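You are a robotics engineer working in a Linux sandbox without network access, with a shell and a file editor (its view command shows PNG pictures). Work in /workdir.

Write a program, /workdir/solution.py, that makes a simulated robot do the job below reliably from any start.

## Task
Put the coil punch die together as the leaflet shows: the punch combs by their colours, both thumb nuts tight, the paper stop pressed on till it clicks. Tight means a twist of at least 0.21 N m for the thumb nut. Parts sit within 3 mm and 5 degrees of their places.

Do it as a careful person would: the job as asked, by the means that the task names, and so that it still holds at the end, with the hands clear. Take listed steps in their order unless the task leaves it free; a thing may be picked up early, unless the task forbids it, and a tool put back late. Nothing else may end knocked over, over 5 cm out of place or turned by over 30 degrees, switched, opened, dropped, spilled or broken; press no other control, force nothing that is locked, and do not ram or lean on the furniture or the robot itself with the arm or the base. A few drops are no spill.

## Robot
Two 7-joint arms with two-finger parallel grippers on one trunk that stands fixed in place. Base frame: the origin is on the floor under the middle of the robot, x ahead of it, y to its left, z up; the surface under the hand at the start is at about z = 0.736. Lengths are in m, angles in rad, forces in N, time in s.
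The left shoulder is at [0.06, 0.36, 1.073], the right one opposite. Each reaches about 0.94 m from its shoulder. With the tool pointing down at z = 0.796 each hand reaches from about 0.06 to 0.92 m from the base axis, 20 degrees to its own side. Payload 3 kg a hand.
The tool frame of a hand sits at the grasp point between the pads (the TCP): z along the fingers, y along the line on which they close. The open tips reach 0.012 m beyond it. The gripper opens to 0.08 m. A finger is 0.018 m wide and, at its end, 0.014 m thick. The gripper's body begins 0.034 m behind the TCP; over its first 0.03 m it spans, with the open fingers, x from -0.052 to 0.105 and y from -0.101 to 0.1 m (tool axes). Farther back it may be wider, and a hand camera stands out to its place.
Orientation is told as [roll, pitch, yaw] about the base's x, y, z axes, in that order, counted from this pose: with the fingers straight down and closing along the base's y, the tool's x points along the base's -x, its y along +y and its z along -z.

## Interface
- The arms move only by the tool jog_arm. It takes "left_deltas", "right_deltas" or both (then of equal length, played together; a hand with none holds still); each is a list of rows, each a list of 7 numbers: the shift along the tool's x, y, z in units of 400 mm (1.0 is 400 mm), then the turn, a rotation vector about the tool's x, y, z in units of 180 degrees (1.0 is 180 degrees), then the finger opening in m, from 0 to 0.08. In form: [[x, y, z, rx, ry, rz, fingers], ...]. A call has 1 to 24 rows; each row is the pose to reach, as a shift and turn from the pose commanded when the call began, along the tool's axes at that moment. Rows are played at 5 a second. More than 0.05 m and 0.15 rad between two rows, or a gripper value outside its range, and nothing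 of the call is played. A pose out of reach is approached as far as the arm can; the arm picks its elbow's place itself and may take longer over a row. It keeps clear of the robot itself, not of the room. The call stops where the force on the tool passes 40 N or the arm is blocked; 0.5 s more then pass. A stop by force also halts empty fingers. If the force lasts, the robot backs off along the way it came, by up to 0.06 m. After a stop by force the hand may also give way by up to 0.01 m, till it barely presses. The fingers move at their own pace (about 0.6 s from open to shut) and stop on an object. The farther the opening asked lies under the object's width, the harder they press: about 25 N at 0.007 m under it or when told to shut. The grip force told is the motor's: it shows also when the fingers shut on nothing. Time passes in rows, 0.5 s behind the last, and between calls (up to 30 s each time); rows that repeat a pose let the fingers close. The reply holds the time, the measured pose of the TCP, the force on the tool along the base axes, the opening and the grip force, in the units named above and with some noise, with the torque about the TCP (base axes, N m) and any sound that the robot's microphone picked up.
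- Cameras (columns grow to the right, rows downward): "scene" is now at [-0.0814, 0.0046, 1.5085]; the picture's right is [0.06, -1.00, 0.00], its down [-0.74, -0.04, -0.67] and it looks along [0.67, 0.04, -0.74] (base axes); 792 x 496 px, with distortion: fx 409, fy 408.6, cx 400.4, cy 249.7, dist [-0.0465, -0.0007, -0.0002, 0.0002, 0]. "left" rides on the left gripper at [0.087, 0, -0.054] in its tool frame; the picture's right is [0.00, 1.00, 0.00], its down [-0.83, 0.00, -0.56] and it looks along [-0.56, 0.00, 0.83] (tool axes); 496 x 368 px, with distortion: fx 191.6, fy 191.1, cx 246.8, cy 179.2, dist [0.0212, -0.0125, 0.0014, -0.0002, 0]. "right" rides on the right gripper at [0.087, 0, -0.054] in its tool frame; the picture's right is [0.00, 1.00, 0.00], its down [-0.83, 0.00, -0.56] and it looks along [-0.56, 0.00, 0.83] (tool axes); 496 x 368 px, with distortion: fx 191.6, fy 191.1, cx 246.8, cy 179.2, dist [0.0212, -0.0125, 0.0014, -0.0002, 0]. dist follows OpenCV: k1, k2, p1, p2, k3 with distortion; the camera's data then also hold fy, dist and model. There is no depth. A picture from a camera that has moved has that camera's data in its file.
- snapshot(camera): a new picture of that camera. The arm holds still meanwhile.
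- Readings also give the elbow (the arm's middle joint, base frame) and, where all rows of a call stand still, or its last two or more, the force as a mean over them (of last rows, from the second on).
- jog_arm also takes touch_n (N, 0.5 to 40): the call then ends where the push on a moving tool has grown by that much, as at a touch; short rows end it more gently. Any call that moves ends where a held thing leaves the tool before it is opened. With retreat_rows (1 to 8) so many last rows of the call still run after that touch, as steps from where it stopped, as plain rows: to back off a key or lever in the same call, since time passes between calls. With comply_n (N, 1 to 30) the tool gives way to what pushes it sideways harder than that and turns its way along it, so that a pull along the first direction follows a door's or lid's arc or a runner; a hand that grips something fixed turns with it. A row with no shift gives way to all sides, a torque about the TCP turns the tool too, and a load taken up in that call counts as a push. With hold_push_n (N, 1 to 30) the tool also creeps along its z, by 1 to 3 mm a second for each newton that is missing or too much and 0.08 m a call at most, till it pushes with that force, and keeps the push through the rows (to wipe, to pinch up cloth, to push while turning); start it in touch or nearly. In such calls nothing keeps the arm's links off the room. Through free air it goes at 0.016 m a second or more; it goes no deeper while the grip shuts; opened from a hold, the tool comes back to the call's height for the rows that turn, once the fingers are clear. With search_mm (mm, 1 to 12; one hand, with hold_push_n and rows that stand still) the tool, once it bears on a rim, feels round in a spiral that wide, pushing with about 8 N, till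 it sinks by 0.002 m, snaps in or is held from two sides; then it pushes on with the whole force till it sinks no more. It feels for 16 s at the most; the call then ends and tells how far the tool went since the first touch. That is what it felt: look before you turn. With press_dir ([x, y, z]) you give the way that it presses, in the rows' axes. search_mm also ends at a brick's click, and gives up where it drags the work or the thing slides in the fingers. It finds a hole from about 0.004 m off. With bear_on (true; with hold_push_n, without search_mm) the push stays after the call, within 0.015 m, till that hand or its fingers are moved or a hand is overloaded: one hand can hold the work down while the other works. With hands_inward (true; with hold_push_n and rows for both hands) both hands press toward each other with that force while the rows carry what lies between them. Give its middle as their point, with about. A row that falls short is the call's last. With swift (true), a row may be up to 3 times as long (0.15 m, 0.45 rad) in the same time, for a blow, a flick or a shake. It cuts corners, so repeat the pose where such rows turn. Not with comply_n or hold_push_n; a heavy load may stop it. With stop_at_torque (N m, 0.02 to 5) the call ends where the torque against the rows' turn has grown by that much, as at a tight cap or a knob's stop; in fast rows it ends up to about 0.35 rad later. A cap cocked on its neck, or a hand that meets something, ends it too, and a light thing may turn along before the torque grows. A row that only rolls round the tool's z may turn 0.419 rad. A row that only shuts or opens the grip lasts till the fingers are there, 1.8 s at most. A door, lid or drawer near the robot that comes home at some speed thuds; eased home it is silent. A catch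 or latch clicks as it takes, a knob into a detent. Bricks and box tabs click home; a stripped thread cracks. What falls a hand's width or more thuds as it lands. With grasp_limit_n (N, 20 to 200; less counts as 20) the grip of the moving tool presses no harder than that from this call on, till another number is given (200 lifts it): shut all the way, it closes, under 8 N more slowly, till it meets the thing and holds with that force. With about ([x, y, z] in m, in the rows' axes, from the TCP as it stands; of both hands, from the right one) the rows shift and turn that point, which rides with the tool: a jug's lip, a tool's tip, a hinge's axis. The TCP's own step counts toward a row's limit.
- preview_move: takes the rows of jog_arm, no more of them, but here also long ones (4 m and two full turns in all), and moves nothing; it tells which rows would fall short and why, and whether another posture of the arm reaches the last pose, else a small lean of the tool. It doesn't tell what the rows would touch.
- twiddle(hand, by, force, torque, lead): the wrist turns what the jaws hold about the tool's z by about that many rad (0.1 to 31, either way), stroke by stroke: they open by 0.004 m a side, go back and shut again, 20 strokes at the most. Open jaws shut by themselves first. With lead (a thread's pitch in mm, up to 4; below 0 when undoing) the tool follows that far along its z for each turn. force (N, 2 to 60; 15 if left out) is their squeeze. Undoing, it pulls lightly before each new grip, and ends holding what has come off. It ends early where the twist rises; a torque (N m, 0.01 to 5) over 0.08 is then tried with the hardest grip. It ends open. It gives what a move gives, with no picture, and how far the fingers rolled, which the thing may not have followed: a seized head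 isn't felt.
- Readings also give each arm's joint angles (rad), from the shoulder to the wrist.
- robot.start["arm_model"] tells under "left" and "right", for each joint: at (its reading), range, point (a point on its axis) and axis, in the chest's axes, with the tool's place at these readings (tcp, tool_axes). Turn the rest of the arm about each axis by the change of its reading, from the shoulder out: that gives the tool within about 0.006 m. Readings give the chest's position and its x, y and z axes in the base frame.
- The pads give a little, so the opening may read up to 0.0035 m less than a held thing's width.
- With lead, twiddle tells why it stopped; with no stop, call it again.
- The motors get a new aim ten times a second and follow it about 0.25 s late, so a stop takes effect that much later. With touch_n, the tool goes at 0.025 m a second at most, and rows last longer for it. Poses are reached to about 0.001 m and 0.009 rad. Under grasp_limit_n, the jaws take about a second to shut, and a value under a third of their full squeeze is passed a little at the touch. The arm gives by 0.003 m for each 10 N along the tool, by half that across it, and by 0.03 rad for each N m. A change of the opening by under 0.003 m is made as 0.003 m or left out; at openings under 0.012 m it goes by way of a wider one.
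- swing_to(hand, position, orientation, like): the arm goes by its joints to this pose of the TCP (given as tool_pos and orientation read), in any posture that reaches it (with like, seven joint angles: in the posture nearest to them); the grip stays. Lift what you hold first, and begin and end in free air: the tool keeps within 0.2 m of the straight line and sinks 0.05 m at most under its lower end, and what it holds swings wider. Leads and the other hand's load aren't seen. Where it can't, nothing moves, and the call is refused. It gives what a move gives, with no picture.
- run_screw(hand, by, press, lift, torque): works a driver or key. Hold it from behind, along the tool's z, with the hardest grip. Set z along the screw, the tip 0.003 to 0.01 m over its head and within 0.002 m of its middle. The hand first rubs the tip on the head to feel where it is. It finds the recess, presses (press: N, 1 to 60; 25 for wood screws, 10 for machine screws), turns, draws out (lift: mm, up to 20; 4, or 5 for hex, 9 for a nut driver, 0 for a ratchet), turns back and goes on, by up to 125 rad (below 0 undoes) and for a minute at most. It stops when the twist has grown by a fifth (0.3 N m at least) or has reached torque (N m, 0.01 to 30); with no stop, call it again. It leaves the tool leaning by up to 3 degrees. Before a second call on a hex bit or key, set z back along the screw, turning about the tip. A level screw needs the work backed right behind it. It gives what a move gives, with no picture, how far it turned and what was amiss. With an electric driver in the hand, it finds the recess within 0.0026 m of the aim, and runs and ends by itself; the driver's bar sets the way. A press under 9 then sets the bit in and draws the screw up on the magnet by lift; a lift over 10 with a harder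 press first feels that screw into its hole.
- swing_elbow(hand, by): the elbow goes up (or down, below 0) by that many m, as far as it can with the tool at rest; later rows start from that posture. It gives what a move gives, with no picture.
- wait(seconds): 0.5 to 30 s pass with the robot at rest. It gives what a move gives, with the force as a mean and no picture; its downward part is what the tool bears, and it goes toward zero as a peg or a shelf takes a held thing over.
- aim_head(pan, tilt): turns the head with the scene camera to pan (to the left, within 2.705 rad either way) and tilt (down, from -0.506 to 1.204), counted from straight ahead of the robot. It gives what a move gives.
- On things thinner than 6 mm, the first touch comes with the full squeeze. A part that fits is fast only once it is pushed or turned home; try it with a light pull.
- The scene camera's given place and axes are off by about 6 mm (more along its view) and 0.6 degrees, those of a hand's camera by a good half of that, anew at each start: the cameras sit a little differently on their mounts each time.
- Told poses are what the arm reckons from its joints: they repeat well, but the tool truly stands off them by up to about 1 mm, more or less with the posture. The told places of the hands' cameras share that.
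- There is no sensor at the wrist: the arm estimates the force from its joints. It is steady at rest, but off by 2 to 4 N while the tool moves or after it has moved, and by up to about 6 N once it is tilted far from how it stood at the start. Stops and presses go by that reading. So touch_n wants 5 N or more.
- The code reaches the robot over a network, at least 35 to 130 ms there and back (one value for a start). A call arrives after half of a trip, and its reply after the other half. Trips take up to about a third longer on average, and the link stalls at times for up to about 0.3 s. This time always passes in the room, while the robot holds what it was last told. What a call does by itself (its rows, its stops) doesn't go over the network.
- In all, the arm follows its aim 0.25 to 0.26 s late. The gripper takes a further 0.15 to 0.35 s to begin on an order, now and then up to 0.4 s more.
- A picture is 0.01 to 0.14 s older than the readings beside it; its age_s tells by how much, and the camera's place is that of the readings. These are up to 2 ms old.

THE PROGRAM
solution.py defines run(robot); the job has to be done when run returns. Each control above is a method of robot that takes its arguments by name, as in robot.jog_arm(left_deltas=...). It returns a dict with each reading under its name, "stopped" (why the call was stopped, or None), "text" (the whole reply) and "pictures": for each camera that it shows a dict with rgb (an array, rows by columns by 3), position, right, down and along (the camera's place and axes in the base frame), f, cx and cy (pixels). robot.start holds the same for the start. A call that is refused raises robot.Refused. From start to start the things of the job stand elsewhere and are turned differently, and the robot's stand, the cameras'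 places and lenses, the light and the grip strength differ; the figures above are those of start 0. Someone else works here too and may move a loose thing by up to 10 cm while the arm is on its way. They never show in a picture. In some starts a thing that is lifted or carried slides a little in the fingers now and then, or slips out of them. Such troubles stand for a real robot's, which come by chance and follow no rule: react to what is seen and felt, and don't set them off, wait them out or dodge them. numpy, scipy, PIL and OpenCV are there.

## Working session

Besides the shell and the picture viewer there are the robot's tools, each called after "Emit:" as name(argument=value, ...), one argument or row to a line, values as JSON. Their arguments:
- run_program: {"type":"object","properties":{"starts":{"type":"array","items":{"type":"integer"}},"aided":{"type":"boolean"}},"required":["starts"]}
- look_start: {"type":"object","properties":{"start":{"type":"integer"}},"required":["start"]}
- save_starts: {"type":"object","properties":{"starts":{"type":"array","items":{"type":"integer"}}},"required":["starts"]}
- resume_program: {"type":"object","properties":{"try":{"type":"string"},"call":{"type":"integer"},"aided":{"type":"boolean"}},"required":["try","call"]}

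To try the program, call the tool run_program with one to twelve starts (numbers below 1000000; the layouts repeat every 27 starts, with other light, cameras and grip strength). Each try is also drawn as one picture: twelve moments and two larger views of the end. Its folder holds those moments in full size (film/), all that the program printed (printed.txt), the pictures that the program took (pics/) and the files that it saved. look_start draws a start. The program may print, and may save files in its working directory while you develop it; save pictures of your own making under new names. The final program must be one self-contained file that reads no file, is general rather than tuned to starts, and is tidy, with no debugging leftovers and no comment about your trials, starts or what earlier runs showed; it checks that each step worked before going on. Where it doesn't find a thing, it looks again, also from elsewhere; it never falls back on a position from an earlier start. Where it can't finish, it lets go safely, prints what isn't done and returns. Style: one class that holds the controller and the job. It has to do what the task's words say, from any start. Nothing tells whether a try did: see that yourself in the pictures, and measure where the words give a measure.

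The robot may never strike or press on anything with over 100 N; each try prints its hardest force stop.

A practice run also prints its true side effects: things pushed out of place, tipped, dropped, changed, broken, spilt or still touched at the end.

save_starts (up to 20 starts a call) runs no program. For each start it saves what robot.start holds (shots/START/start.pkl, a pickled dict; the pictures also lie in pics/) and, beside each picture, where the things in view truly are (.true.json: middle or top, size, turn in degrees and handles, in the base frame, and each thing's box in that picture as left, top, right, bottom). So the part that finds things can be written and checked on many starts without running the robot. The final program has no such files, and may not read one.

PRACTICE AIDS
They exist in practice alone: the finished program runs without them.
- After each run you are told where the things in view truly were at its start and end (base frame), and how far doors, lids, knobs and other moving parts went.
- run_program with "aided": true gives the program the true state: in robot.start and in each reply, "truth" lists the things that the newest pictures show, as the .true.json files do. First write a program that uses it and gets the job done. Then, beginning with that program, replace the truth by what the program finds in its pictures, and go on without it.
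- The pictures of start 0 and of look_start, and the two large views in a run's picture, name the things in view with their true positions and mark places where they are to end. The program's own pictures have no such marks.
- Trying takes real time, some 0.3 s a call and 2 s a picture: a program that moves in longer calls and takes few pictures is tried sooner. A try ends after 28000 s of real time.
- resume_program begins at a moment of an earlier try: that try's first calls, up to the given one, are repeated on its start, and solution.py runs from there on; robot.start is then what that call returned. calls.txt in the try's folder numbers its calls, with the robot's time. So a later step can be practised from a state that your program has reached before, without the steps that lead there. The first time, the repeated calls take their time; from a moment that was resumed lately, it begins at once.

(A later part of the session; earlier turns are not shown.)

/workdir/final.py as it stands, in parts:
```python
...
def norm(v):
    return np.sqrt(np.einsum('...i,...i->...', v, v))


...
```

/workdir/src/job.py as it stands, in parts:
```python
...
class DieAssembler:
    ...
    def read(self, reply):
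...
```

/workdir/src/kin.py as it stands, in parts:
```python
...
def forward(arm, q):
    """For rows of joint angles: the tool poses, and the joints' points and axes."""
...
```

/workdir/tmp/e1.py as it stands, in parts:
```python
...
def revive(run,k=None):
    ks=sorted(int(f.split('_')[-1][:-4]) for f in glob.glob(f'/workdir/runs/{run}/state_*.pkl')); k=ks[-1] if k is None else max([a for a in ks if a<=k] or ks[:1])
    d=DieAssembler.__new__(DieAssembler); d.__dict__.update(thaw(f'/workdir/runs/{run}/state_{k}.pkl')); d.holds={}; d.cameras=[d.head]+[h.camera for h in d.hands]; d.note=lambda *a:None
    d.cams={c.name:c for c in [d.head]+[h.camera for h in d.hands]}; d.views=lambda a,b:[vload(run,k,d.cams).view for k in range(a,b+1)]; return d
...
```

```bash
cd /workdir && cat devrun.py; grep -n "stop" runs/025_start60/printed.txt | head -20 | cut -c1-250; ls runs/025_start60 | grep -v '^v' | head -30
```

```text
exec(open('/workdir/dev.py').read())
import traceback,copy
class Counting:
    """numbers the robot's calls, keeps the last reply"""
    def __init__(s,robot,log): s.r=robot; s.n=0; s.start=robot.start; s.Refused=robot.Refused; s.last=robot.start; s.log=log; s.t=robot.start['time_s']
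    def __getattr__(s,name):
        f=getattr(s.r,name)
        def call(**kw):
            s.n+=1
            try: r=f(**kw)
            except s.r.Refused as e: s.log('REFUSED',name,str(e)[:200]); raise
            s.last=r; s.t=r.get('time_s',s.t)
            if name in('twiddle',) or r.get('stopped') or 'search_mm' in kw or 'microphone' in r['text'] or 'sound' in r['text'].lower():
                st=r.get('stopped') or ''
                x=' / '.join(l for l in r['text'].split('\n') if not l.startswith(('left_','right_','chest','time_s','head')) and 'joints allow' not in l and 'as much as was asked' not in l)
                if x or 'as much as was asked' not in st: s.log('  <%s>'%name,'' if 'as much as was asked' in st or st in x else st,x[:400])
            return r
        return call
def mmdeg(o): return '%s %s'%((o[:3]*1000).round(1),np.degrees(o[3:]).round(1))
def statekey(r): return '/workdir/states/%.0f_%s.pkl'%(r['time_s'],'_'.join('%.0f'%(a*100) for a in (*r['left_tool_pos'],*r['right_tool_pos'])))
class Dev(DieAssembler):
    def __init__(s,robot):
        s.file=open('log.txt','w'); s.k=0; s.t0=time.process_time()
        r=Counting(robot,s.log); s.resumed=robot.start['time_s']>0
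        if not s.resumed: DieAssembler.__init__(s,r)
        else:
            v=lambda f:np.array([float(a) for a in os.path.basename(f)[:-4].split('_')])
            f=min(glob.glob('/workdir/states/*.pkl'),key=lambda f:(np.abs(v(f)-v(statekey(robot.start))).sum(),-os.path.getmtime(f)))
            s.__dict__.update(thaw(f)); s.robot=r; s.holds={}; s.cameras=[s.head]+[h.camera for h in s.hands]; r.n=s.calls; s.resumed=True
            s.chores=[partial(getattr(s,n),*a) for n,a in s.chores]
    def log(s,*a): print('%4d %5.0f %4.0f'%(s.robot.n,s.robot.t,time.process_time()-s.t0) if hasattr(s,'robot') else '',*a,file=s.file,flush=True)
    def save(s):
        r=s.read(s.robot.wait(seconds=.5)); s.calls=s.robot.n
        d={k:v for k,v in s.__dict__.items() if k not in('robot','file','holds','t0','last_sight')}
        d['chores']=[(getattr(c,'func',c).__name__,getattr(c,'args',())) for c in s.chores]
        freeze(d,statekey(r)); freeze(d,'state_%d.pkl'%s.calls)
    def survey(s):
        if not s.resumed: DieAssembler.survey(s)
    def bring_within_reach(s):
        if not s.seated: s.save(); DieAssembler.bring_within_reach(s)
    def advance(s,p): s.save(); DieAssembler.advance(s,p)
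    def hunt(s,form,point): s.save(); s.log('HUNT',form.kind,point); DieAssembler.hunt(s,form,point)
    def confirm(s,t,p):
        DieAssembler.confirm(s,t,p)
    def assemble(s):
        try: DieAssembler.assemble(s); s.log('END',[p.name for st in STEPS for p in s.empty(st)])
        except Exception: s.log('CRASH',traceback.format_exc()[-900:])
    def snap(s,camera):
        v=DieAssembler.snap(s,camera); s.k+=1; v.k=s.k
        freeze(dict(picture=s.robot.last['pictures'][camera.name],camera=camera,robot=v.robot,known=s.known(),hands=s.hands,truth=s.robot.last.get('truth'),table=s.table,region=s.region),'v%03d.pkl'%s.k)
        return v
    def note(s,what,*a):
        if what in('pick','load','die','seat'):
            t,v,b=a[:3]; o=offset(b,t.T); R=(v.told@inv(LENS))[:3,:3] if what=='load' else s.shoe.T[:3,:3]
            s.log(' ',what,'v%d'%v.k,mmdeg(np.r_[o[:3]@R,o[3:]@R]),'r%.2f'%t.rating if what!='pick' else '',*['%.2f'%x for x in a[3:]])
            cv2.imwrite('n%03d_%s.jpg'%(v.k,what),draw(v,[(t.form,t.T)],size=480,pad=25,others=solids_of([o for o in s.known(t) if o.form is not t.form])))
        elif what=='down':
            h,aim,st=a; s.log('   down',((h.T-aim)[:3,3]@s.shoe.T[:3,:3]*1000).round(1),'F%.0f'%h.force[2],'w%.1f'%(h.opening*1000),'STOP' if st else '')
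        elif what=='plan':
            t,p=a; st=p.station
            s.log('PLAN',t.form.kind,t.form.colour,p.hand.name,'>','seat' if st.place else 'slot' if st.base else 'spot %s z%.0f'%(st.T[:2,3].round(2),st.T[2,2]),'c%.1f/%.1f w%.0f lean %.0f>%.0f drop %.0f'%(p.cost,p.total,p.width*1000,*[np.degrees(np.arccos(min(1,-T[2,2])))*np.sign(T[2,0]) for T in(p.take,p.leave)],p.drop*1000))
        elif what=='found':
            f,found,views=a; s.log(' found',f.kind,f.colour,'v%d-%d'%(min(v.k for v in views),max(v.k for v in views)) if views else 'NO VIEWS',*['%s %.2f'%((t.T[:3,3]-s.table*Z).round(3),t.rating) for t in found[:3] if t.rating>.2])
        elif what=='step': pass
        else: s.log(what,*a)
1:Not done: thumb nut, thumb nut, paper stop
calls.txt
film
film.png
log.txt
n032_pick.jpg
n034_load.jpg
n035_die.jpg
n035_load.jpg
n036_seat.jpg
n037_pick.jpg
n039_load.jpg
n040_die.jpg
n040_load.jpg
n041_seat.jpg
n042_pick.jpg
n044_load.jpg
n045_die.jpg
n045_load.jpg
n046_seat.jpg
n047_pick.jpg
n049_load.jpg
n050_die.jpg
n050_load.jpg
n051_seat.jpg
n052_pick.jpg
n054_load.jpg
n055_die.jpg
n055_load.jpg
n056_seat.jpg
n063_pick.jpg
```

```bash
cd /workdir && cat tmp/e1.py; cat tmp/p6.py; cat sub.py; cat build.py; cat devsol.py
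```

```text
exec(open('/workdir/devrun.py').read())
def revive(run,k=None):
    ks=sorted(int(f.split('_')[-1][:-4]) for f in glob.glob(f'/workdir/runs/{run}/state_*.pkl')); k=ks[-1] if k is None else max([a for a in ks if a<=k] or ks[:1])
    d=DieAssembler.__new__(DieAssembler); d.__dict__.update(thaw(f'/workdir/runs/{run}/state_{k}.pkl')); d.holds={}; d.cameras=[d.head]+[h.camera for h in d.hands]; d.note=lambda *a:None
    d.cams={c.name:c for c in [d.head]+[h.camera for h in d.hands]}; d.views=lambda a,b:[vload(run,k,d.cams).view for k in range(a,b+1)]; return d
def tell(d,t): print(t.form.kind,t.form.colour,(t.T[:3,3]-d.table*Z).round(3),'z',t.T[:3,2].round(2),'x',t.T[:3,0].round(2),'r%.2f'%getattr(t,'rating',-1))
def hmap(d,c,r=130,k=2):
    g=d.ground(); i,j=cells_of(c); h=np.pad(g.heights-d.table,r)[i:i+2*r,j:j+2*r]
    return cv2.resize(cv2.applyColorMap(np.uint8(np.clip(h/.05,0,1)*255),cv2.COLORMAP_TURBO)[::-1,::-1],None,fx=k,fy=k,interpolation=0)
__name__='x'; exec(open('/workdir/tmp/p1.py').read())
def mock(s):
    hands,fix,parts,z=world(s); d=DieAssembler.__new__(DieAssembler); V=list(dataset(s,big[s]['E'])[0].values())
    for t in parts: t.inspected=True; t.rating=1
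    d.__dict__.update(hands=hands,table=z,shoe=fix[0],fixtures=[fix[3],fix[1],fix[2]],loose=parts,seated=[],holds={(f.kind,f.colour):H[id(f)] for f in ALL[4:]},mishaps=[],chores=[])
    grid,bare=bare_table(V,[fix[0],fix[3]],z,WORKSPACE); d.region=table_outline(grid,bare)
    filled = cv2.morphologyEx(np.uint8(bare), cv2.MORPH_CLOSE, np.ones((11, 11))); d.bare = grid[cv2.erode(filled, np.ones((9, 9))) > 0]
    d.line=''
    def transfer(t,p):
        st=p.station; t.T=pose_of(st); t.rating=1
        if st.place: d.forget(t); d.seated.append(Record(form=t.form,T=t.T,place=st.place))
        if not st.place or p.cost>2.5: d.line+=' %s%s>%s %.1f/%.1f w%.0f'%(t.form.kind[:2],p.hand.name[0].upper(),'seat' if st.place else 'slot' if st.base else 'spot',p.cost,p.total,p.width*1000)
    def note(*a): d.line+=' <'+' '.join(str(np.round(x,2) if isinstance(x,float) else x) for x in a)+'>'
    d.transfer=transfer; d.grasp=lambda t,p:None; d.haul=lambda p:None; d.drag=d.grasp; d.note=note
    return d
if sys.argv[0].endswith('p6.py'):
  S=[int(a) for a in sys.argv[2:]] or range(27)
  for s in S[int(sys.argv[1])::2]:
    d=mock(s); t0=time.time()
    if not d.workable(frame(3*MM*X)@d.shoe.T):
        tow=d.plan_tow(); d.line+=' TOW %s'%(tow and (tow[0].leave-tow[0].take)[:2,3],)
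        if tow: d.shoe.T=tow[1]
    t1=time.time()
    for places in STEPS:
        for _ in range(15):
            if not d.empty(places): break
            try: d.advance(d.empty(places))
            except RuntimeError as e:
                d.line+=' [%s: %s]'%([p.name for p in d.empty(places)],str(e)[:12]); break
        else: d.line+=' LOOP'
    print(s,'%.0f+%.0fs'%(t1-t0,time.time()-t1),d.line,flush=True)
def sub(p,*pairs):
    p='/workdir/'+p; s=open(p).read()
    for a,b in pairs:
        assert s.count(a)==1,(p,s.count(a),a)
        s=s.replace(a,b)
    open(p,'w').write(s)
def between(p,a,b,new):
    p='/workdir/'+p; s=open(p).read(); i=s.index(a); j=s.index(b,i+1) if b else len(s)
    open(p,'w').write(s[:i]+new+s[j:])
# builds the self-contained program -> final.py
import re
s=''.join(open(f'/workdir/src/{f}.py').read() for f in('geo','vis','kin','parts','find','plan','job'))
s=''.join(l for l in s.splitlines(True) if not l.strip().startswith('self.note('))
s=s.replace("        stopped = self.jog(hand, goal, step, touch_n=touch)\n","        self.jog(hand, goal, step, touch_n=touch)\n")
open('/workdir/final.py','w').write(s); compile(s,'final.py','exec')
print(len(s.splitlines()),'lines; long:',[k+1 for k,l in enumerate(s.splitlines()) if len(l)>120])
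exec(open('/workdir/devrun.py').read())
def run(robot):
    Dev(robot).assemble()
```

```bash
cd /workdir && cat src/geo.py src/parts.py
```

```text
import itertools
from functools import partial
from types import SimpleNamespace as Record

import cv2
import numpy as np
from scipy.linalg import block_diag
from scipy.spatial.transform import Rotation

X, Y, Z = np.eye(3)
MM = 0.001


# ---------------------------------------------------------------- geometry

def frame(p=(0, 0, 0), R=None):
    """A 4x4 pose from a place and a rotation matrix."""
    T = np.eye(4)
    T[:3, 3] = p
    if R is not None:
        T[:3, :3] = R
    return T


def turn(axis, angle=1.0):
    """A 4x4 pose that turns about an axis through the origin."""
    return frame(R=Rotation.from_rotvec(np.asarray(axis, float) * angle).as_matrix())


def inv(T):
    return frame(-T[:3, :3].T @ T[:3, 3], T[:3, :3].T)


def apply(T, P):
    return np.asarray(P) @ T[:3, :3].T + T[:3, 3]


def norm(v):
    return np.sqrt(np.einsum('...i,...i->...', v, v))


def unit(v):
    return v / np.maximum(norm(v), 1e-12)[..., None]


def rotvec(R):
    return Rotation.from_matrix(R).as_rotvec()


def rotation(R):
    """The true rotation matrix nearest to a rounded one."""
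    return Rotation.from_matrix(R).as_matrix()


def nudged(T, step):
    """The pose shifted by step[:3] and turned about its own origin by step[3:], both in outer axes."""
    return frame(T[:3, 3] + step[:3], Rotation.from_rotvec(step[3:]).as_matrix() @ T[:3, :3])


def offset(A, B):
    """The step that takes pose A to pose B."""
    return np.r_[B[:3, 3] - A[:3, 3], rotvec(B[:3, :3] @ A[:3, :3].T)]


def spokes(count, shift=0.0):
    """Level unit vectors all round."""
    angles = (np.arange(count) + shift) * 2 * np.pi / count
    return np.c_[np.cos(angles), np.sin(angles), 0 * angles]


def box(centre, size, T=np.eye(4)):
    """A solid block, given in mm. A row holds the rotation, the middle, the half sizes and 'is round'."""
    T = frame(np.array(centre) * MM) @ T
    return np.r_[T[:3, :3].ravel(), T[:3, 3], np.array(size) * MM / 2, 0]


def rod(centre, diameter, length):
    """A solid cylinder along z, given in mm."""
    return np.r_[box(centre, (diameter, diameter, length))[:-1], 1]


def placed(solids, T):
    out = np.array(solids, float).reshape(-1, 16)
    out[:, :9] = (T[:3, :3] @ out[:, :9].reshape(-1, 3, 3)).reshape(-1, 9)
    out[:, 9:12] = apply(T, out[:, 9:12])
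    return out


def corners(solid):
    """The corners of a block, or points round the rims of a rod."""
    around = spokes(16) if solid[15] else np.array([[1, 1, 0], [1, -1, 0], [-1, 1, 0], [-1, -1, 0]])
    return (np.vstack([around + Z, around - Z]) * solid[12:15]) @ solid[:9].reshape(3, 3).T + solid[9:12]


def inside_axes(solids, P):
    """The points in the axes of each solid: 3 x solids x points."""
    axes = solids[:, :9].reshape(-1, 3, 3).transpose(2, 0, 1)
    return axes @ P.T - (axes * solids[:, 9:12]).sum(-1, keepdims=True)


def distance(solids, P):
    """Signed distance from each solid to each point: solids x points."""
    L = inside_axes(solids, P)
    q = np.abs(L) - solids[:, 12:15].T[..., None]
    rounds = solids[:, 15] > 0
    q[0, rounds] = np.hypot(L[0, rounds], L[1, rounds]) - solids[rounds, 12:13]
    q[1, rounds] = -1
    return np.sqrt((np.maximum(q, 0) ** 2).sum(0)) + np.minimum(q.max(0), 0)


def first_hits(solids, eye, P, slack=0.0):
    """The share of the way from the eye to each point at which it enters a solid; infinite where it doesn't."""
    if not len(P):
        return np.zeros(0)
    line = P.mean(0) - eye
    along = np.clip((solids[:, 9:12] - eye) @ line / (line @ line), 0, 1)
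    gap = norm(eye + along[:, None] * line - solids[:, 9:12])
    solids = solids[gap < norm(P - eye - line).max() + norm(solids[:, 12:15])]
    start = inside_axes(solids, eye[None])
    way = inside_axes(solids, P) - start + 1e-12
    half = np.maximum(solids[:, 12:15].T[..., None] - slack, 0.1 * MM)
    t1, t2 = (-half - start) / way, (half - start) / way
    enter, leave = np.minimum(t1, t2), np.maximum(t1, t2)
    rounds = solids[:, 15] > 0
    a, d = start[:2, rounds], way[:2, rounds]
    dd, ad = (d * d).sum(0), (a * d).sum(0)
    root = ad ** 2 - dd * ((a * a).sum(0) - half[0, rounds] ** 2)
    root = np.where(root > 0, np.sqrt(np.abs(root)), -1.0)
    enter[0, rounds], leave[0, rounds] = (-ad - root) / dd, (-ad + root) / dd
    enter, leave = np.maximum(enter.max(0), 0), leave.min(0)
    return np.where(enter < leave, enter, np.inf).min(0, initial=np.inf)


def hidden(solids, P, eye, slack=0.25 * MM):
    """Which of the points lie behind one of the solids, seen from the eye."""
    return first_hits(solids, eye, P, slack) < 1


# ---------------------------------------------------------------- the table top as a map of heights

MAP_CORNER = np.array([0.25, -0.7])
MAP_CELLS = np.array([900, 1550])


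def cells_of(P):
    """The index of the 1 mm map cell under each point."""
    ij = np.clip((P[..., :2] - MAP_CORNER) / MM + 0.5, 0, MAP_CELLS - 1).astype(np.int32)
    return ij[..., 0], ij[..., 1]


def height_map(solids, table):
    """The height of the topmost surface in each map cell."""
    heights = np.full(MAP_CELLS, table, np.float32)
    for s in solids:
        (i0, i1), (j0, j1) = ((k.min(), k.max() + 1) for k in cells_of(corners(s)))
        P = np.stack(np.meshgrid(np.arange(i0, i1) * MM + MAP_CORNER[0], np.arange(j0, j1) * MM + MAP_CORNER[1],
                                 indexing='ij'), -1)
        P = np.c_[P.reshape(-1, 2), np.full(P.size // 2, s[11])]
        tops = s[11] + 100 * (1 - first_hits(s[None], s[9:12] + 100 * Z, P)).reshape(i1 - i0, j1 - j0)
        heights[i0:i1, j0:j1] = np.maximum(heights[i0:i1, j0:j1], tops)
    return heights


def widened(heights, radius):
    """The map with all that stands on it grown sideways by a radius in mm."""
    outline = cv2.MORPH_ELLIPSE if radius < 6 else cv2.MORPH_RECT
    return cv2.dilate(heights, cv2.getStructuringElement(outline, (2 * radius + 1,) * 2))


# ---------------------------------------------------------------- the things of the job (sizes in mm, as they look)

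PILLARS = (-85, 85)
AXIS = 12


def bores(x, diameter, thickness):
    return [hole((x, 0, k * thickness / 2), diameter, k) for k in (-1, 1)]


def plate_shape(thickness, pierced, colour):
    marks = [m for x in PILLARS for m in bores(x, 10.8, thickness)]
    marks += [m for k in range(20 * pierced) for m in bores((k - 9.5) * 6.2, 4, thickness)]
    return shape([box((0, 0, 0), (203.6, 35.6, thickness))], marks, 4, kind='plate', colour=colour)


def comb_shape(length, colour):
    pins = [rod(((k - 1.5) * 6.2, 0, -9.5 - length / 2), 2.9, length + 1) for k in range(4)]
    return shape([box((0, 0, 0), (23.6, 15.6, 19.6))] + pins, kind='comb', colour=colour)


PAN_MOUTH = np.vstack([stroke((-62, y, 8.5), (62, y, 8.5), 4) for y in (-10.15, 10.15)]
                      + [stroke((x, -9, 8.5), (x, 9, 8.5), 2) for x in (-63.15, 63.15)])
PAN = shape([box((0, 0, 0), (131, 25.8, 17))], [PAN_MOUTH], 4, kind='pan', colour='orange')
DIE_PLATE = plate_shape(10, True, 'slate')
GUIDE_PLATE = plate_shape(12, True, 'gold')
TOP_BAR = plate_shape(12, False, 'steel')
COMBS = {'blue': comb_shape(21, 'blue'), 'yellow': comb_shape(23, 'yellow'), 'red': comb_shape(25, 'red')}
RING = shape([rod((0, 0, 0), 24.6, 6)], bores(0, 11.4, 6), kind='ring', colour='gold')
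SLEEVE = shape([rod((0, 0, 0), 22, 20.6)], bores(0, 11.4, 20.6), kind='sleeve', colour='black')
NUT = shape([rod((0, 0, 3), 28, 11.8), rod((0, 0, -5.7), 17.5, 6.2)], bores(0, 8.5, 17.7), kind='nut', colour='steel')
STOP = shape([rod((0, 0, 0), 20.2, 39.2)], [hole((0, 0, -19.6), 6.4, -1)], kind='stop', colour='white')

SHOE = shape([box((0, 0, 9.2), (219.7, 99.5, 13.6)), rod((-72.7, -31, 23), 5.4, 14)]
             + [s for x in PILLARS for s in (box((x + np.sign(x), AXIS, 26), (35.6, 39.6, 20)),
                                             rod((x, AXIS, 67), 10, 62), rod((x, AXIS, 105), 7.8, 14))],
             [stroke((-50, AXIS + y, 17.5), (50, AXIS + y, 17.5), 4) for y in (-16.7, 16.7)], 4,
             [rod((x, AXIS, 112.5), 7, 1) for x in PILLARS], stress=12, kind='shoe', colour='green')
PEGS = [rod((x, y, 10 + h / 2), d, h) for y in (32, 96) for x, d, h in ((-75, 9, 10), (5, 16, 12), (5, 9, 22))]
PEGS += [rod((5, y, 15), 6, 10) for y in (-32, -96)]
BOARD = shape([box((0, 0, 5), (249, 259, 10))] + [box((85, 48 * k, 24), (22, 34, 28)) for k in range(-2, 3)],
              spacing=4, unseen=PEGS, kind='board', colour='wood')
SLOTS = np.array([box((85, 48 * k, 26), (10, 30, 32)) for k in range(-2, 3)])
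RACK = shape([box((0, 0, 5), (238.5, 198.5, 10))] + [box((0, y, 16), (220, 9.5, 12)) for y in (-55, 55)], spacing=4,
             kind='rack', colour='wood')
LEAFLET = shape([box((0, 0, 5), (1, 420, 297), turn(Y, 0.5) @ frame((0, 0, 0.1485)))], spacing=8,
                unseen=[box((112, 0, 30), (150, 424, 60))], kind='leaflet', colour='white')


def seat(name, form, x, z, entry, drop=0, y=AXIS):
    """A part's place on the shoe. It meets what guides it at entry above that, and may be let go at drop above it."""
    return Record(name=name, form=form, T=frame(np.array([x, y, z]) * MM), entry=entry * MM, drop=drop * MM)


STEPS = [[seat('chip pan', PAN, 0, 25.7, 20, 1)], [seat('die plate', DIE_PLATE, 0, 41.8, 76)],
         [seat('spacer ring', RING, x, 50, 66, 30) for x in PILLARS], [seat('guide plate', GUIDE_PLATE, 0, 58.8, 60)],
         [seat(f'{colour} comb', COMBS[colour], 24.8 * k, 74.7, 25 - 2 * abs(k), 12)
          for k, colour in enumerate(('blue', 'yellow', 'red', 'yellow', 'blue'), -2)],
         [seat('sleeve', SLEEVE, x, 75, 48, 12) for x in PILLARS], [seat('top bar', TOP_BAR, 0, 91.8, 27)],
         [seat('thumb nut', NUT, x, 106.7, 15, 6) for x in PILLARS], [seat('paper stop', STOP, -72.7, 36.3, 14, 3, -31)]]
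PLACES = [place for step in STEPS for place in step]
```

```bash
cd /workdir && export OMP_NUM_THREADS=1 && cat > tmp/r1.py <<'E'
exec(open('/workdir/tmp/e1.py').read())
d=revive('025_start42'); a=d.hands[0].arm
print(a.low,a.high); print(a.points-a.points[1]); print(a.axes)
for e in np.arange(-.2,1.2,.1):
    q=EASY_JOINTS.copy(); q[3]=e; P=forward(a,q[None])[1][0]; print('%.2f %.4f'%(e,norm(P[5]-P[1])),norm(P[6]-P[5]))
E
python tmp/r1.py; ./lg 025_start42 | grep -B6 -A3 "met some" | cut -c1-220;  ./lg 024_start38 | grep -B6 -A3 "met some" | cut -c1-220
```

```text
[-2.712 -1.628 -2.712  0.485 -2.712 -0.456 -3.498] [2.742 1.608 2.742 2.917 2.742 3.004 1.957]
[[ 0.     0.     0.   ]
 [ 0.     0.     0.   ]
 [-0.056  0.014  0.311]
 [ 0.021 -0.014  0.326]
 [ 0.356 -0.131  0.157]
 [ 0.356 -0.131  0.157]
 [ 0.439 -0.159  0.05 ]]
[[ 0.     0.    -1.   ]
 [ 0.238  0.971  0.   ]
 [ 0.176 -0.043 -0.983]
 [ 0.338  0.941  0.019]
 [-0.75   0.257  0.609]
 [ 0.323  0.946 -0.001]
 [ 0.001  0.001  1.   ]]
-0.20 0.6799 0.13860234485750939
-0.10 0.6908 0.13860234485750939
0.00 0.6999 0.1386023448575095
0.10 0.7073 0.13860234485750955
0.20 0.7129 0.1386023448575095
0.30 0.7167 0.13860234485750947
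0.40 0.7188 0.13860234485750958
0.50 0.7191 0.13860234485750966
0.60 0.7177 0.1386023448575094
0.70 0.7144 0.1386023448575094
0.80 0.7094 0.13860234485750936
0.90 0.7026 0.1386023448575094
1.00 0.6941 0.13860234485750944
1.10 0.6838 0.13860234485750955
 322 509 91 found comb blue v59-61 [0.832 -0.026 0.031] 0.60
 322 509 91 found comb blue v59-61 [0.832 -0.026 0.031] 0.60
 323 511 93 PLAN comb red right > seat c0.9/0.9 w16 lean 10>10 drop 0
 331 527 93 pick v62 [-0. 0.7 0.5] [1.5 0.3 -0.2] 0.68 81.00
 334 532 93 down [-2.2 -0.6 24.] F-1 w40.0 
 335 533 93 down [-2.3 -0.6 23.9] F-1 w40.0 
 335 533 93 SETBACK the fingers met something
 348 549 94 found comb red v63-65 [0.818 -0.186 0.035] 0.64
 348 549 94 found comb red v63-65 [0.818 -0.186 0.035] 0.64
 349 551 97 PLAN comb yellow left > seat c0.7/0.7 w16 lean -10>-10 drop 0
 444 732 114 down [-0. -0.2 -0.4] F-0 w16.0 
 449 737 114 seat v81 [-1.2 -0.5 0.8] [-0.7 -0. 0.2] r0.75
 450 739 115 PLAN comb yellow left > seat c0.8/0.8 w16 lean -5>0 drop 0
 458 749 115 pick v82 [-0.2 -0.3 0.] [0.3 0.1 0.6] 0.66 85.00
 461 754 115 down [-2.3 -2.3 8.1] F-1 w40.0 
 462 755 115 down [-2.3 -2.2 8.3] F-1 w40.0 
 462 755 115 SETBACK the fingers met something
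 476 774 116 found comb yellow v83-85 [0.688 -0.165 0.048] 0.64
 476 774 116 found comb yellow v83-85 [0.688 -0.165 0.048] 0.64
 477 776 117 PLAN comb yellow right > seat c0.7/0.7 w16 lean 5>-0 drop 0
```

```bash
cd /workdir && cat src/vis.py | sed -n 1,292p
```

```text
# ---------------------------------------------------------------- shapes and their edges
# An edge row holds: place, direction, the normals of its two faces, their widths, 'shows only as an outline',
# and how telling the point is for a first search.

def box_edges(half, spacing):
    rows = []
    for k, sa, sb in itertools.product(range(3), (-1, 1), (-1, 1)):
        a, b, E = (k + 1) % 3, (k + 2) % 3, np.eye(3)
        span = half[k] - min(2 * MM, half[k] / 2)
        count = int(np.clip(2 * span / spacing + 1, 2, 40))
        rows += [np.r_[s * E[k] + sa * half[a] * E[a] + sb * half[b] * E[b], E[k], sa * E[a], sb * E[b],
                       2 * half[b], 2 * half[a], 0, count ** -0.7] for s in np.linspace(-span, span, count)]
    return np.array(rows)


def rod_edges(half, spacing):
    radius, count = half[0], 12 if half[0] < 3 * MM else 28
    sides = zip(spokes(count), spokes(count, -0.5), spokes(count, 0.5))
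    heights = np.linspace(-1, 1, max(2, int(2 * half[2] / spacing))) * (half[2] - MM)
    rows = [np.r_[radius * out + h * Z, Z, before, after, 1, 1, 1, min(0.25, radius * 100)]
            for out, before, after in sides for h in heights]
    if radius > 2 * MM:
        rows += [np.r_[radius * out + k * half[2] * Z, np.cross(Z, out), k * Z, out, 2 * radius, 2 * half[2], 0, 0.2]
                 for out in spokes(int(2 * np.pi * radius / spacing)) for k in (-1, 1)]
    return np.array(rows)


def hole(centre, diameter, facing=1):
    """The edge rows of a bore's mouth, given in mm."""
    return np.array([np.r_[(centre + diameter / 2 * out) * MM, np.cross(Z, out), facing * Z, facing * Z, 1, 1, 0,
                           0.2 if diameter > 5 else 1e-4] for out in spokes(max(8, int(diameter * 2)))])


def stroke(start, end, spacing, facing=Z):
    """The edge rows of a straight line on a face, given in mm."""
    start, end = np.array(start, float), np.array(end, float)
    count = int(norm(end - start) / spacing) + 1
    return np.array([np.r_[(start + (k + 0.5) / count * (end - start)) * MM, unit(end - start), facing, facing,
                           1, 1, 0, 0.05] for k in range(count)])


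def placed_edges(edges, T):
    out = np.array(edges)
    out[:, :12] = (out[:, :12].reshape(-1, 4, 3) @ T[:3, :3].T).reshape(-1, 12)
    out[:, :3] += T[:3, 3]
    return out


def shape(solids, marks=(), spacing=2.0, unseen=(), stress=1, **more):
    """A rigid thing: its solids and the edges to be looked for, those of the first solid with the given stress.

    Unseen solids block views and hands only.
    """
    edges = []
    for s in solids:
        rows = rod_edges(s[12:15], min(spacing, 2.5) * MM) if s[15] else box_edges(s[12:15], spacing * MM)
        edges.append(placed_edges(rows, frame(s[9:12], s[:9].reshape(3, 3))))
    edges[0][:, 15] *= stress
    every, edges = np.array([*solids, *unseen]), np.vstack([*edges, *marks])
    edges = edges[distance(every, edges[:, :3] + 0.3 * MM * (edges[:, 6:9] + edges[:, 9:12])).min(0) > -0.25 * MM]
    hull = np.vstack([corners(s) for s in every])
    order = np.argsort(np.random.default_rng(0).exponential(1 / edges[:, 15]))
    return Record(solids=every, edges=edges[order], hull=hull, radius=norm(hull).max(), **more)


def joined(base, parts):
    """A thing and the parts that sit on it as one thing."""
    members = [(t.form, inv(base.T) @ t.T) for t in (base, *parts)]
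    form = Record(**vars(base.form))
    form.solids = np.vstack([placed(f.solids, T) for f, T in members])
    form.edges = np.vstack([placed_edges(f.edges, T) for f, T in members])
    return Record(form=form, T=base.T)


def facing_eye(edges, eyes):
    """For eyes in a shape's axes: how squarely each edge's two faces are seen, and whether the edge shows."""
    facing = np.stack([eyes @ n.T - (n * edges[:, :3]).sum(1) for n in (edges[:, 6:9], edges[:, 9:12])], -1)
    facing /= norm(eyes)[:, None, None]
    return facing, np.where(edges[:, 14] > 0, facing[..., 0] * facing[..., 1] < 0, np.maximum(*facing.T).T > 0.05)


def seen_edges(form, T, view, others):
    """The edge points of a shape at pose T that this view can show, in the shape's axes, and their trust."""
    eye = view.T[:3, 3]
    own_eye = apply(inv(T), eye)
    facing, shows = (a[0] for a in facing_eye(form.edges, own_eye[None]))
    width = facing * form.edges[:, 12:14] * view.focal / norm(own_eye)
    trust = np.where(((width > 0.4) & (width < 3)).any(1) & (form.edges[:, 14] == 0), 0.25, 1.0)
    world = apply(T, form.edges[:, :3])
    shows[shows] = in_picture(view, *project(view, world[shows]))
    shows[shows] = ~hidden(view.robot, world[shows], eye, -1.5 * MM)
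    shows[shows] = ~hidden(np.vstack([placed(form.solids, T), others]), world[shows], eye)
    return form.edges[shows, :3], form.edges[shows, 3:6], trust[shows]


# ---------------------------------------------------------------- pictures

def project(view, P):
    """Pixels of base-frame points, and the points in the camera's axes."""
    C = (P - view.T[:3, 3]) @ view.T[:3, :3]
    return C[..., :2] / np.maximum(C[..., 2:], 1e-3) * view.focal + view.centre, C


def rays(view, uv):
    return unit(np.concatenate([(uv - view.centre) / view.focal, np.ones_like(uv[..., :1])], -1) @ view.T[:3, :3].T)


def in_picture(view, uv, C, border=5):
    within = (uv > border) & (uv < view.size - 1 - border)
    return (C[..., 2] > 0.02) & within[..., 0] & within[..., 1]


def sample(image, uv, how=cv2.INTER_LINEAR):
    """The image's values at any array of pixels; zero outside it."""
    count = uv.size // 2
    width = 64 if count < 100000 else 4096
    grid = np.zeros((count // width + 1, width, 2), np.float32)
    grid.reshape(-1, 2)[:count] = uv.reshape(-1, 2)
    out = cv2.remap(image, grid, None, how)
    return out.reshape((-1,) + image.shape[2:])[:count].reshape(uv.shape[:-1] + image.shape[2:])


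def edge_normals(view, P, D):
    """Pixels of edge points, the edges' normals there, and how the pixels' shift along them follows the points."""
    uv, C = project(view, P)
    xy, d = C[..., :2] / C[..., 2:], D @ view.T[:3, :3]
    along = unit(d[..., :2] - xy * d[..., 2:])
    n = np.stack([-along[..., 1], along[..., 0]], -1)
    slope = np.concatenate([n, -(n * xy).sum(-1, keepdims=True)], -1) * view.focal / C[..., 2:]
    return uv, n, slope @ view.T[:3, :3].T


def find_edges(view, uv, n, reach):
    """How far along its normal the picture's edge lies from each pixel, and how clear that edge is (0 to 1)."""
    steps = np.arange(-reach - 1, reach + 1.01, 0.5)
    line = uv[:, None] + steps[:, None] * n[:, None]
    gx, gy = sample(view.gx, line, cv2.INTER_CUBIC), sample(view.gy, line, cv2.INTER_CUBIC)
    nx, ny = n[:, :1, None], n[:, 1:, None]
    change, aslant = norm(gx * nx + gy * ny), norm(gx * ny - gy * nx)
    strength = (np.maximum(change - aslant, 0) * sample(view.gain, line))[:, 1:-1]
    before, mid, after = change[:, :-2], change[:, 1:-1], change[:, 2:]
    worth = np.sqrt(strength) * ((mid >= before) & (mid > after)) * np.exp(-0.5 * (steps[1:-1] / reach) ** 2)
    rows, best = np.arange(len(uv)), worth.argmax(1)
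    before, mid, after, strength = (a[rows, best] for a in (before, mid, after, strength))
    shift = steps[1:-1][best] + 0.25 * np.clip((after - before) / np.maximum(2 * mid - before - after, 1e-9), -1, 1)
    return shift, (worth[rows, best] > 0) * strength ** 2 / (strength ** 2 + 9)


def pixel_grid(view, step):
    return np.stack(np.meshgrid(*[np.arange((step - 1) / 2, k, step) for k in view.size]), -1)


def make_view(picture, camera, robot):
    """A picture made ready for measuring; robot holds the solids of the arms as they stood."""
    rgb = picture['rgb'].astype(np.float32) / 255
    told = frame(picture['position'], rotation(np.array([picture[k] for k in ('right', 'down', 'along')]).T))
    view = Record(camera=camera, focal=float(picture['f']), centre=np.array([picture['cx'], picture['cy']]),
                  size=np.array(rgb.shape[1::-1]), told=told, T=told @ camera.error, robot=robot, maps={})
    lens, ideal = (np.array([[view.focal, 0, picture['cx']], [0, fy, picture['cy']], [0, 0, 1]])
                   for fy in (picture.get('fy', view.focal), view.focal))
    grid = cv2.initUndistortRectifyMap(lens, np.array(picture.get('dist', np.zeros(5)), float), None, ideal,
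                                       tuple(view.size), cv2.CV_32FC1)
    rgb = np.clip(cv2.remap(rgb, *grid, cv2.INTER_CUBIC, borderMode=cv2.BORDER_REPLICATE), 0.005, None)
    uv, eye = pixel_grid(view, 4), view.T[:3, 3]
    covered = hidden(robot, eye + rays(view, uv).reshape(-1, 3), eye, -1.5 * MM).reshape(uv.shape[:2])
    view.clear = 1 - cv2.resize(np.float32(covered), tuple(view.size))
    if camera.name == 'scene':
        white = 0.75 * np.median(rgb[rgb.min(-1) >= np.percentile(rgb.min(-1), 85)], 0)
    else:
        hand = rgb[cv2.erode(1 - view.clear, np.ones((15, 15))) > 0.9]
        white = np.median(hand[hand.min(-1) >= np.median(hand.min(-1))], 0)
    light = cv2.GaussianBlur((rgb / white) ** 2.2, (0, 0), 0.6)
    view.rgb = light ** (1 / 2.2)
    view.gx, view.gy = (cv2.Sobel(light, cv2.CV_32F, k, 1 - k, ksize=3) / 8 for k in (1, 0))
    view.gain = (norm(light) + 0.03) ** -0.55
    view.gain /= np.median(norm(view.gx) * view.gain)
    return view


def grain(view, blur):
    """A map of the picture's edges: their direction as a doubled angle (two channels), and where it is clear."""
    if blur not in view.maps:
        xx, yy, xy = ((a * b).sum(-1) * view.gain ** 2 for a, b in ((view.gx, view.gx), (view.gy, view.gy),
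                                                                     (view.gx, view.gy)))
        power = xx + yy
        scale = view.clear / (np.sqrt(power * cv2.dilate(power, np.ones((5, 5)))) + 25)
        view.maps[blur] = np.dstack([cv2.GaussianBlur(a * scale, (0, 0), blur) * (1 + blur / 2)
                                     for a in (xx - yy, 2 * xy)] + [view.clear])
    return view.maps[blur]


# ---------------------------------------------------------------- fitting shapes to pictures

def belief(T, shift, tilt, spin=None, axes=np.eye(3)):
    """An expected pose with its weight, from how far it may be shifted (mm) and turned (rad) along the axes."""
    spread = np.r_[np.ones(3) * shift * MM, np.ones(3) * tilt if spin is None else [tilt, tilt, spin]]
    both = np.kron(np.eye(2), axes)
    return T, both @ np.diag(spread ** -2.0) @ both.T


def solids_of(things):
    return np.vstack([placed(t.form.solids, t.T) for t in things] + [np.zeros((0, 16))])


def adjust(things, beliefs, views, others=(), reaches=((5, 4, 3), (2, 2, 1.5)), sway=None, cameras=()):
    """Moves the things till their edges lie on the pictures' edges, as far as the beliefs about them allow.

    sway tells for each view by how many mm it may be out of its place; the cameras' mounts are fitted as well.
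    """
    sway = np.zeros(len(views)) if sway is None else np.ones(len(views)) * sway
    swayed = np.zeros((len(views), 6))
    first_view, first_camera = 6 * len(things), 6 * (len(things) + len(views))
    size = first_camera + 6 * len(cameras)
    for group in reaches:
        around = [solids_of([o for o in (*things, *others) if o is not t]) for t in things]
        sights = [(i, j, *seen_edges(t.form, t.T, v, around[i])) for i, t in enumerate(things)
                  for j, v in enumerate(views)]
        for reach in group:
            pulls = [(offset(t.T, T), weight) for t, (T, weight) in zip(things, beliefs)]
            pulls += [(-now, belief(None, s + 1e-3, (s + 1e-3) * 0.003)[1]) for now, s in zip(swayed, sway)]
            pulls += [(offset(c.error, np.eye(4)), belief(None, 6, 0.01)[1]) for c in cameras]
            held, blocks = block_diag(*[weight for _, weight in pulls]), []
            for i, j, P, D, trust in sights:
                if len(P):
                    T, view = things[i].T, views[j]
                    P = apply(T, P)
                    uv, n, slope = edge_normals(view, P, D @ T[:3, :3].T)
                    shift, clear = find_edges(view, uv, n, reach)
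                    of_view = -np.c_[slope, np.cross(P - view.T[:3, 3], slope)]
                    J, at = [slope, np.cross(P - T[:3, 3], slope), of_view], [6 * i, first_view + 6 * j]
                    for k, camera in enumerate(cameras):
                        if camera is view.camera:
                            J.append(of_view @ np.kron(np.eye(2), view.told[:3, :3]))
                            at.append(first_camera + 6 * k)
                    blocks.append((np.hstack(J), (np.array(at)[:, None] + np.arange(6)).ravel(), shift,
                                   clear * trust * 2 / np.sqrt(1 + len(P) / 100)))
            step = np.zeros(size)
            for width in (reach, 0.4 * reach, 0.25 * reach):
                H, g = held.copy(), held @ np.concatenate([way for way, _ in pulls])
                for J, at, shift, weight in blocks:
                    weighted = J.T * (weight / (1 + ((shift - J @ step[at]) / width) ** 2) ** 2)
                    H[np.ix_(at, at)] += weighted @ J
                    g[at] += weighted @ shift
                step = np.linalg.solve(H, g)
            step = step.reshape(-1, 6)
            for t, move in zip(things, step):
                t.T = nudged(t.T, move)
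            for camera, move in zip(cameras, step[first_camera // 6:]):
                camera.error = nudged(camera.error, move)
            swayed += step[len(things):len(things) + len(views)]
            for view, move, s in zip(views, swayed, sway):
                if s or cameras:
                    view.T = nudged(view.told @ view.camera.error, move)


def edge_agreement(form, T, views, others):
    """The share of a shape's visible edges that the pictures show, and how many edge points were in view."""
    hits = count = 0
    for view in views:
        P, D, trust = seen_edges(form, T, view, others)
        if len(P):
            shift, clear = find_edges(view, *edge_normals(view, apply(T, P), D @ T[:3, :3].T)[:2], 1.5)
            hits += (trust * clear * np.exp(-0.5 * (shift / 0.6) ** 2)).sum()
            count += trust.sum()
    return hits / (count + 5), count


def sweep(form, turns, places, views, blur, points=60):
    """How well a shape's edges suit the pictures, for each of its turns (poses) at each of the places."""
    hits, count = np.zeros((2, len(places), len(turns)), np.float32)
    for view in views:
        eyes = np.einsum('nji,nj->ni', turns[:, :3, :3], view.T[:3, 3] - places.mean(0) - turns[:, :3, 3])
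        shows = facing_eye(form.edges, eyes)[1]
        shows[:, 0] |= ~shows.any(1)
        which, row = np.nonzero(shows & (shows.cumsum(1) <= points))
        P, D = (np.einsum('nij,nj->ni', turns[which, :3, :3], form.edges[row, k:k + 3]) for k in (0, 3))
        P += turns[which, :3, 3]
        n = edge_normals(view, P + places.mean(0), D)[1]
        doubled = np.float32([n[:, 0] ** 2 - n[:, 1] ** 2, 2 * n[:, 0] * n[:, 1]])
        starts = np.searchsorted(which, np.arange(len(turns)))
        lens = np.array([[view.focal, 0, view.centre[0]], [0, view.focal, view.centre[1]], [0, 0, 1]]) @ view.T[:3, :3].T
        A, B = np.float32(lens @ P.T), np.float32((places - view.T[:3, 3]) @ lens.T)
        chunk = max(1, 200000 // len(P))
        for k in range(0, len(places), chunk):
            u, v, w = A[:, None] + B[k:k + chunk].T[:, :, None]
            w = np.maximum(w, 1e-3)
            found = sample(grain(view, blur), np.stack([u / w, v / w], -1), cv2.INTER_NEAREST)
            hits[k:k + chunk] += np.add.reduceat(found[..., 0] * doubled[0] + found[..., 1] * doubled[1], starts, 1)
            count[k:k + chunk] += np.add.reduceat(found[..., 2], starts, 1)
    return hits / (count + points / 2)
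```

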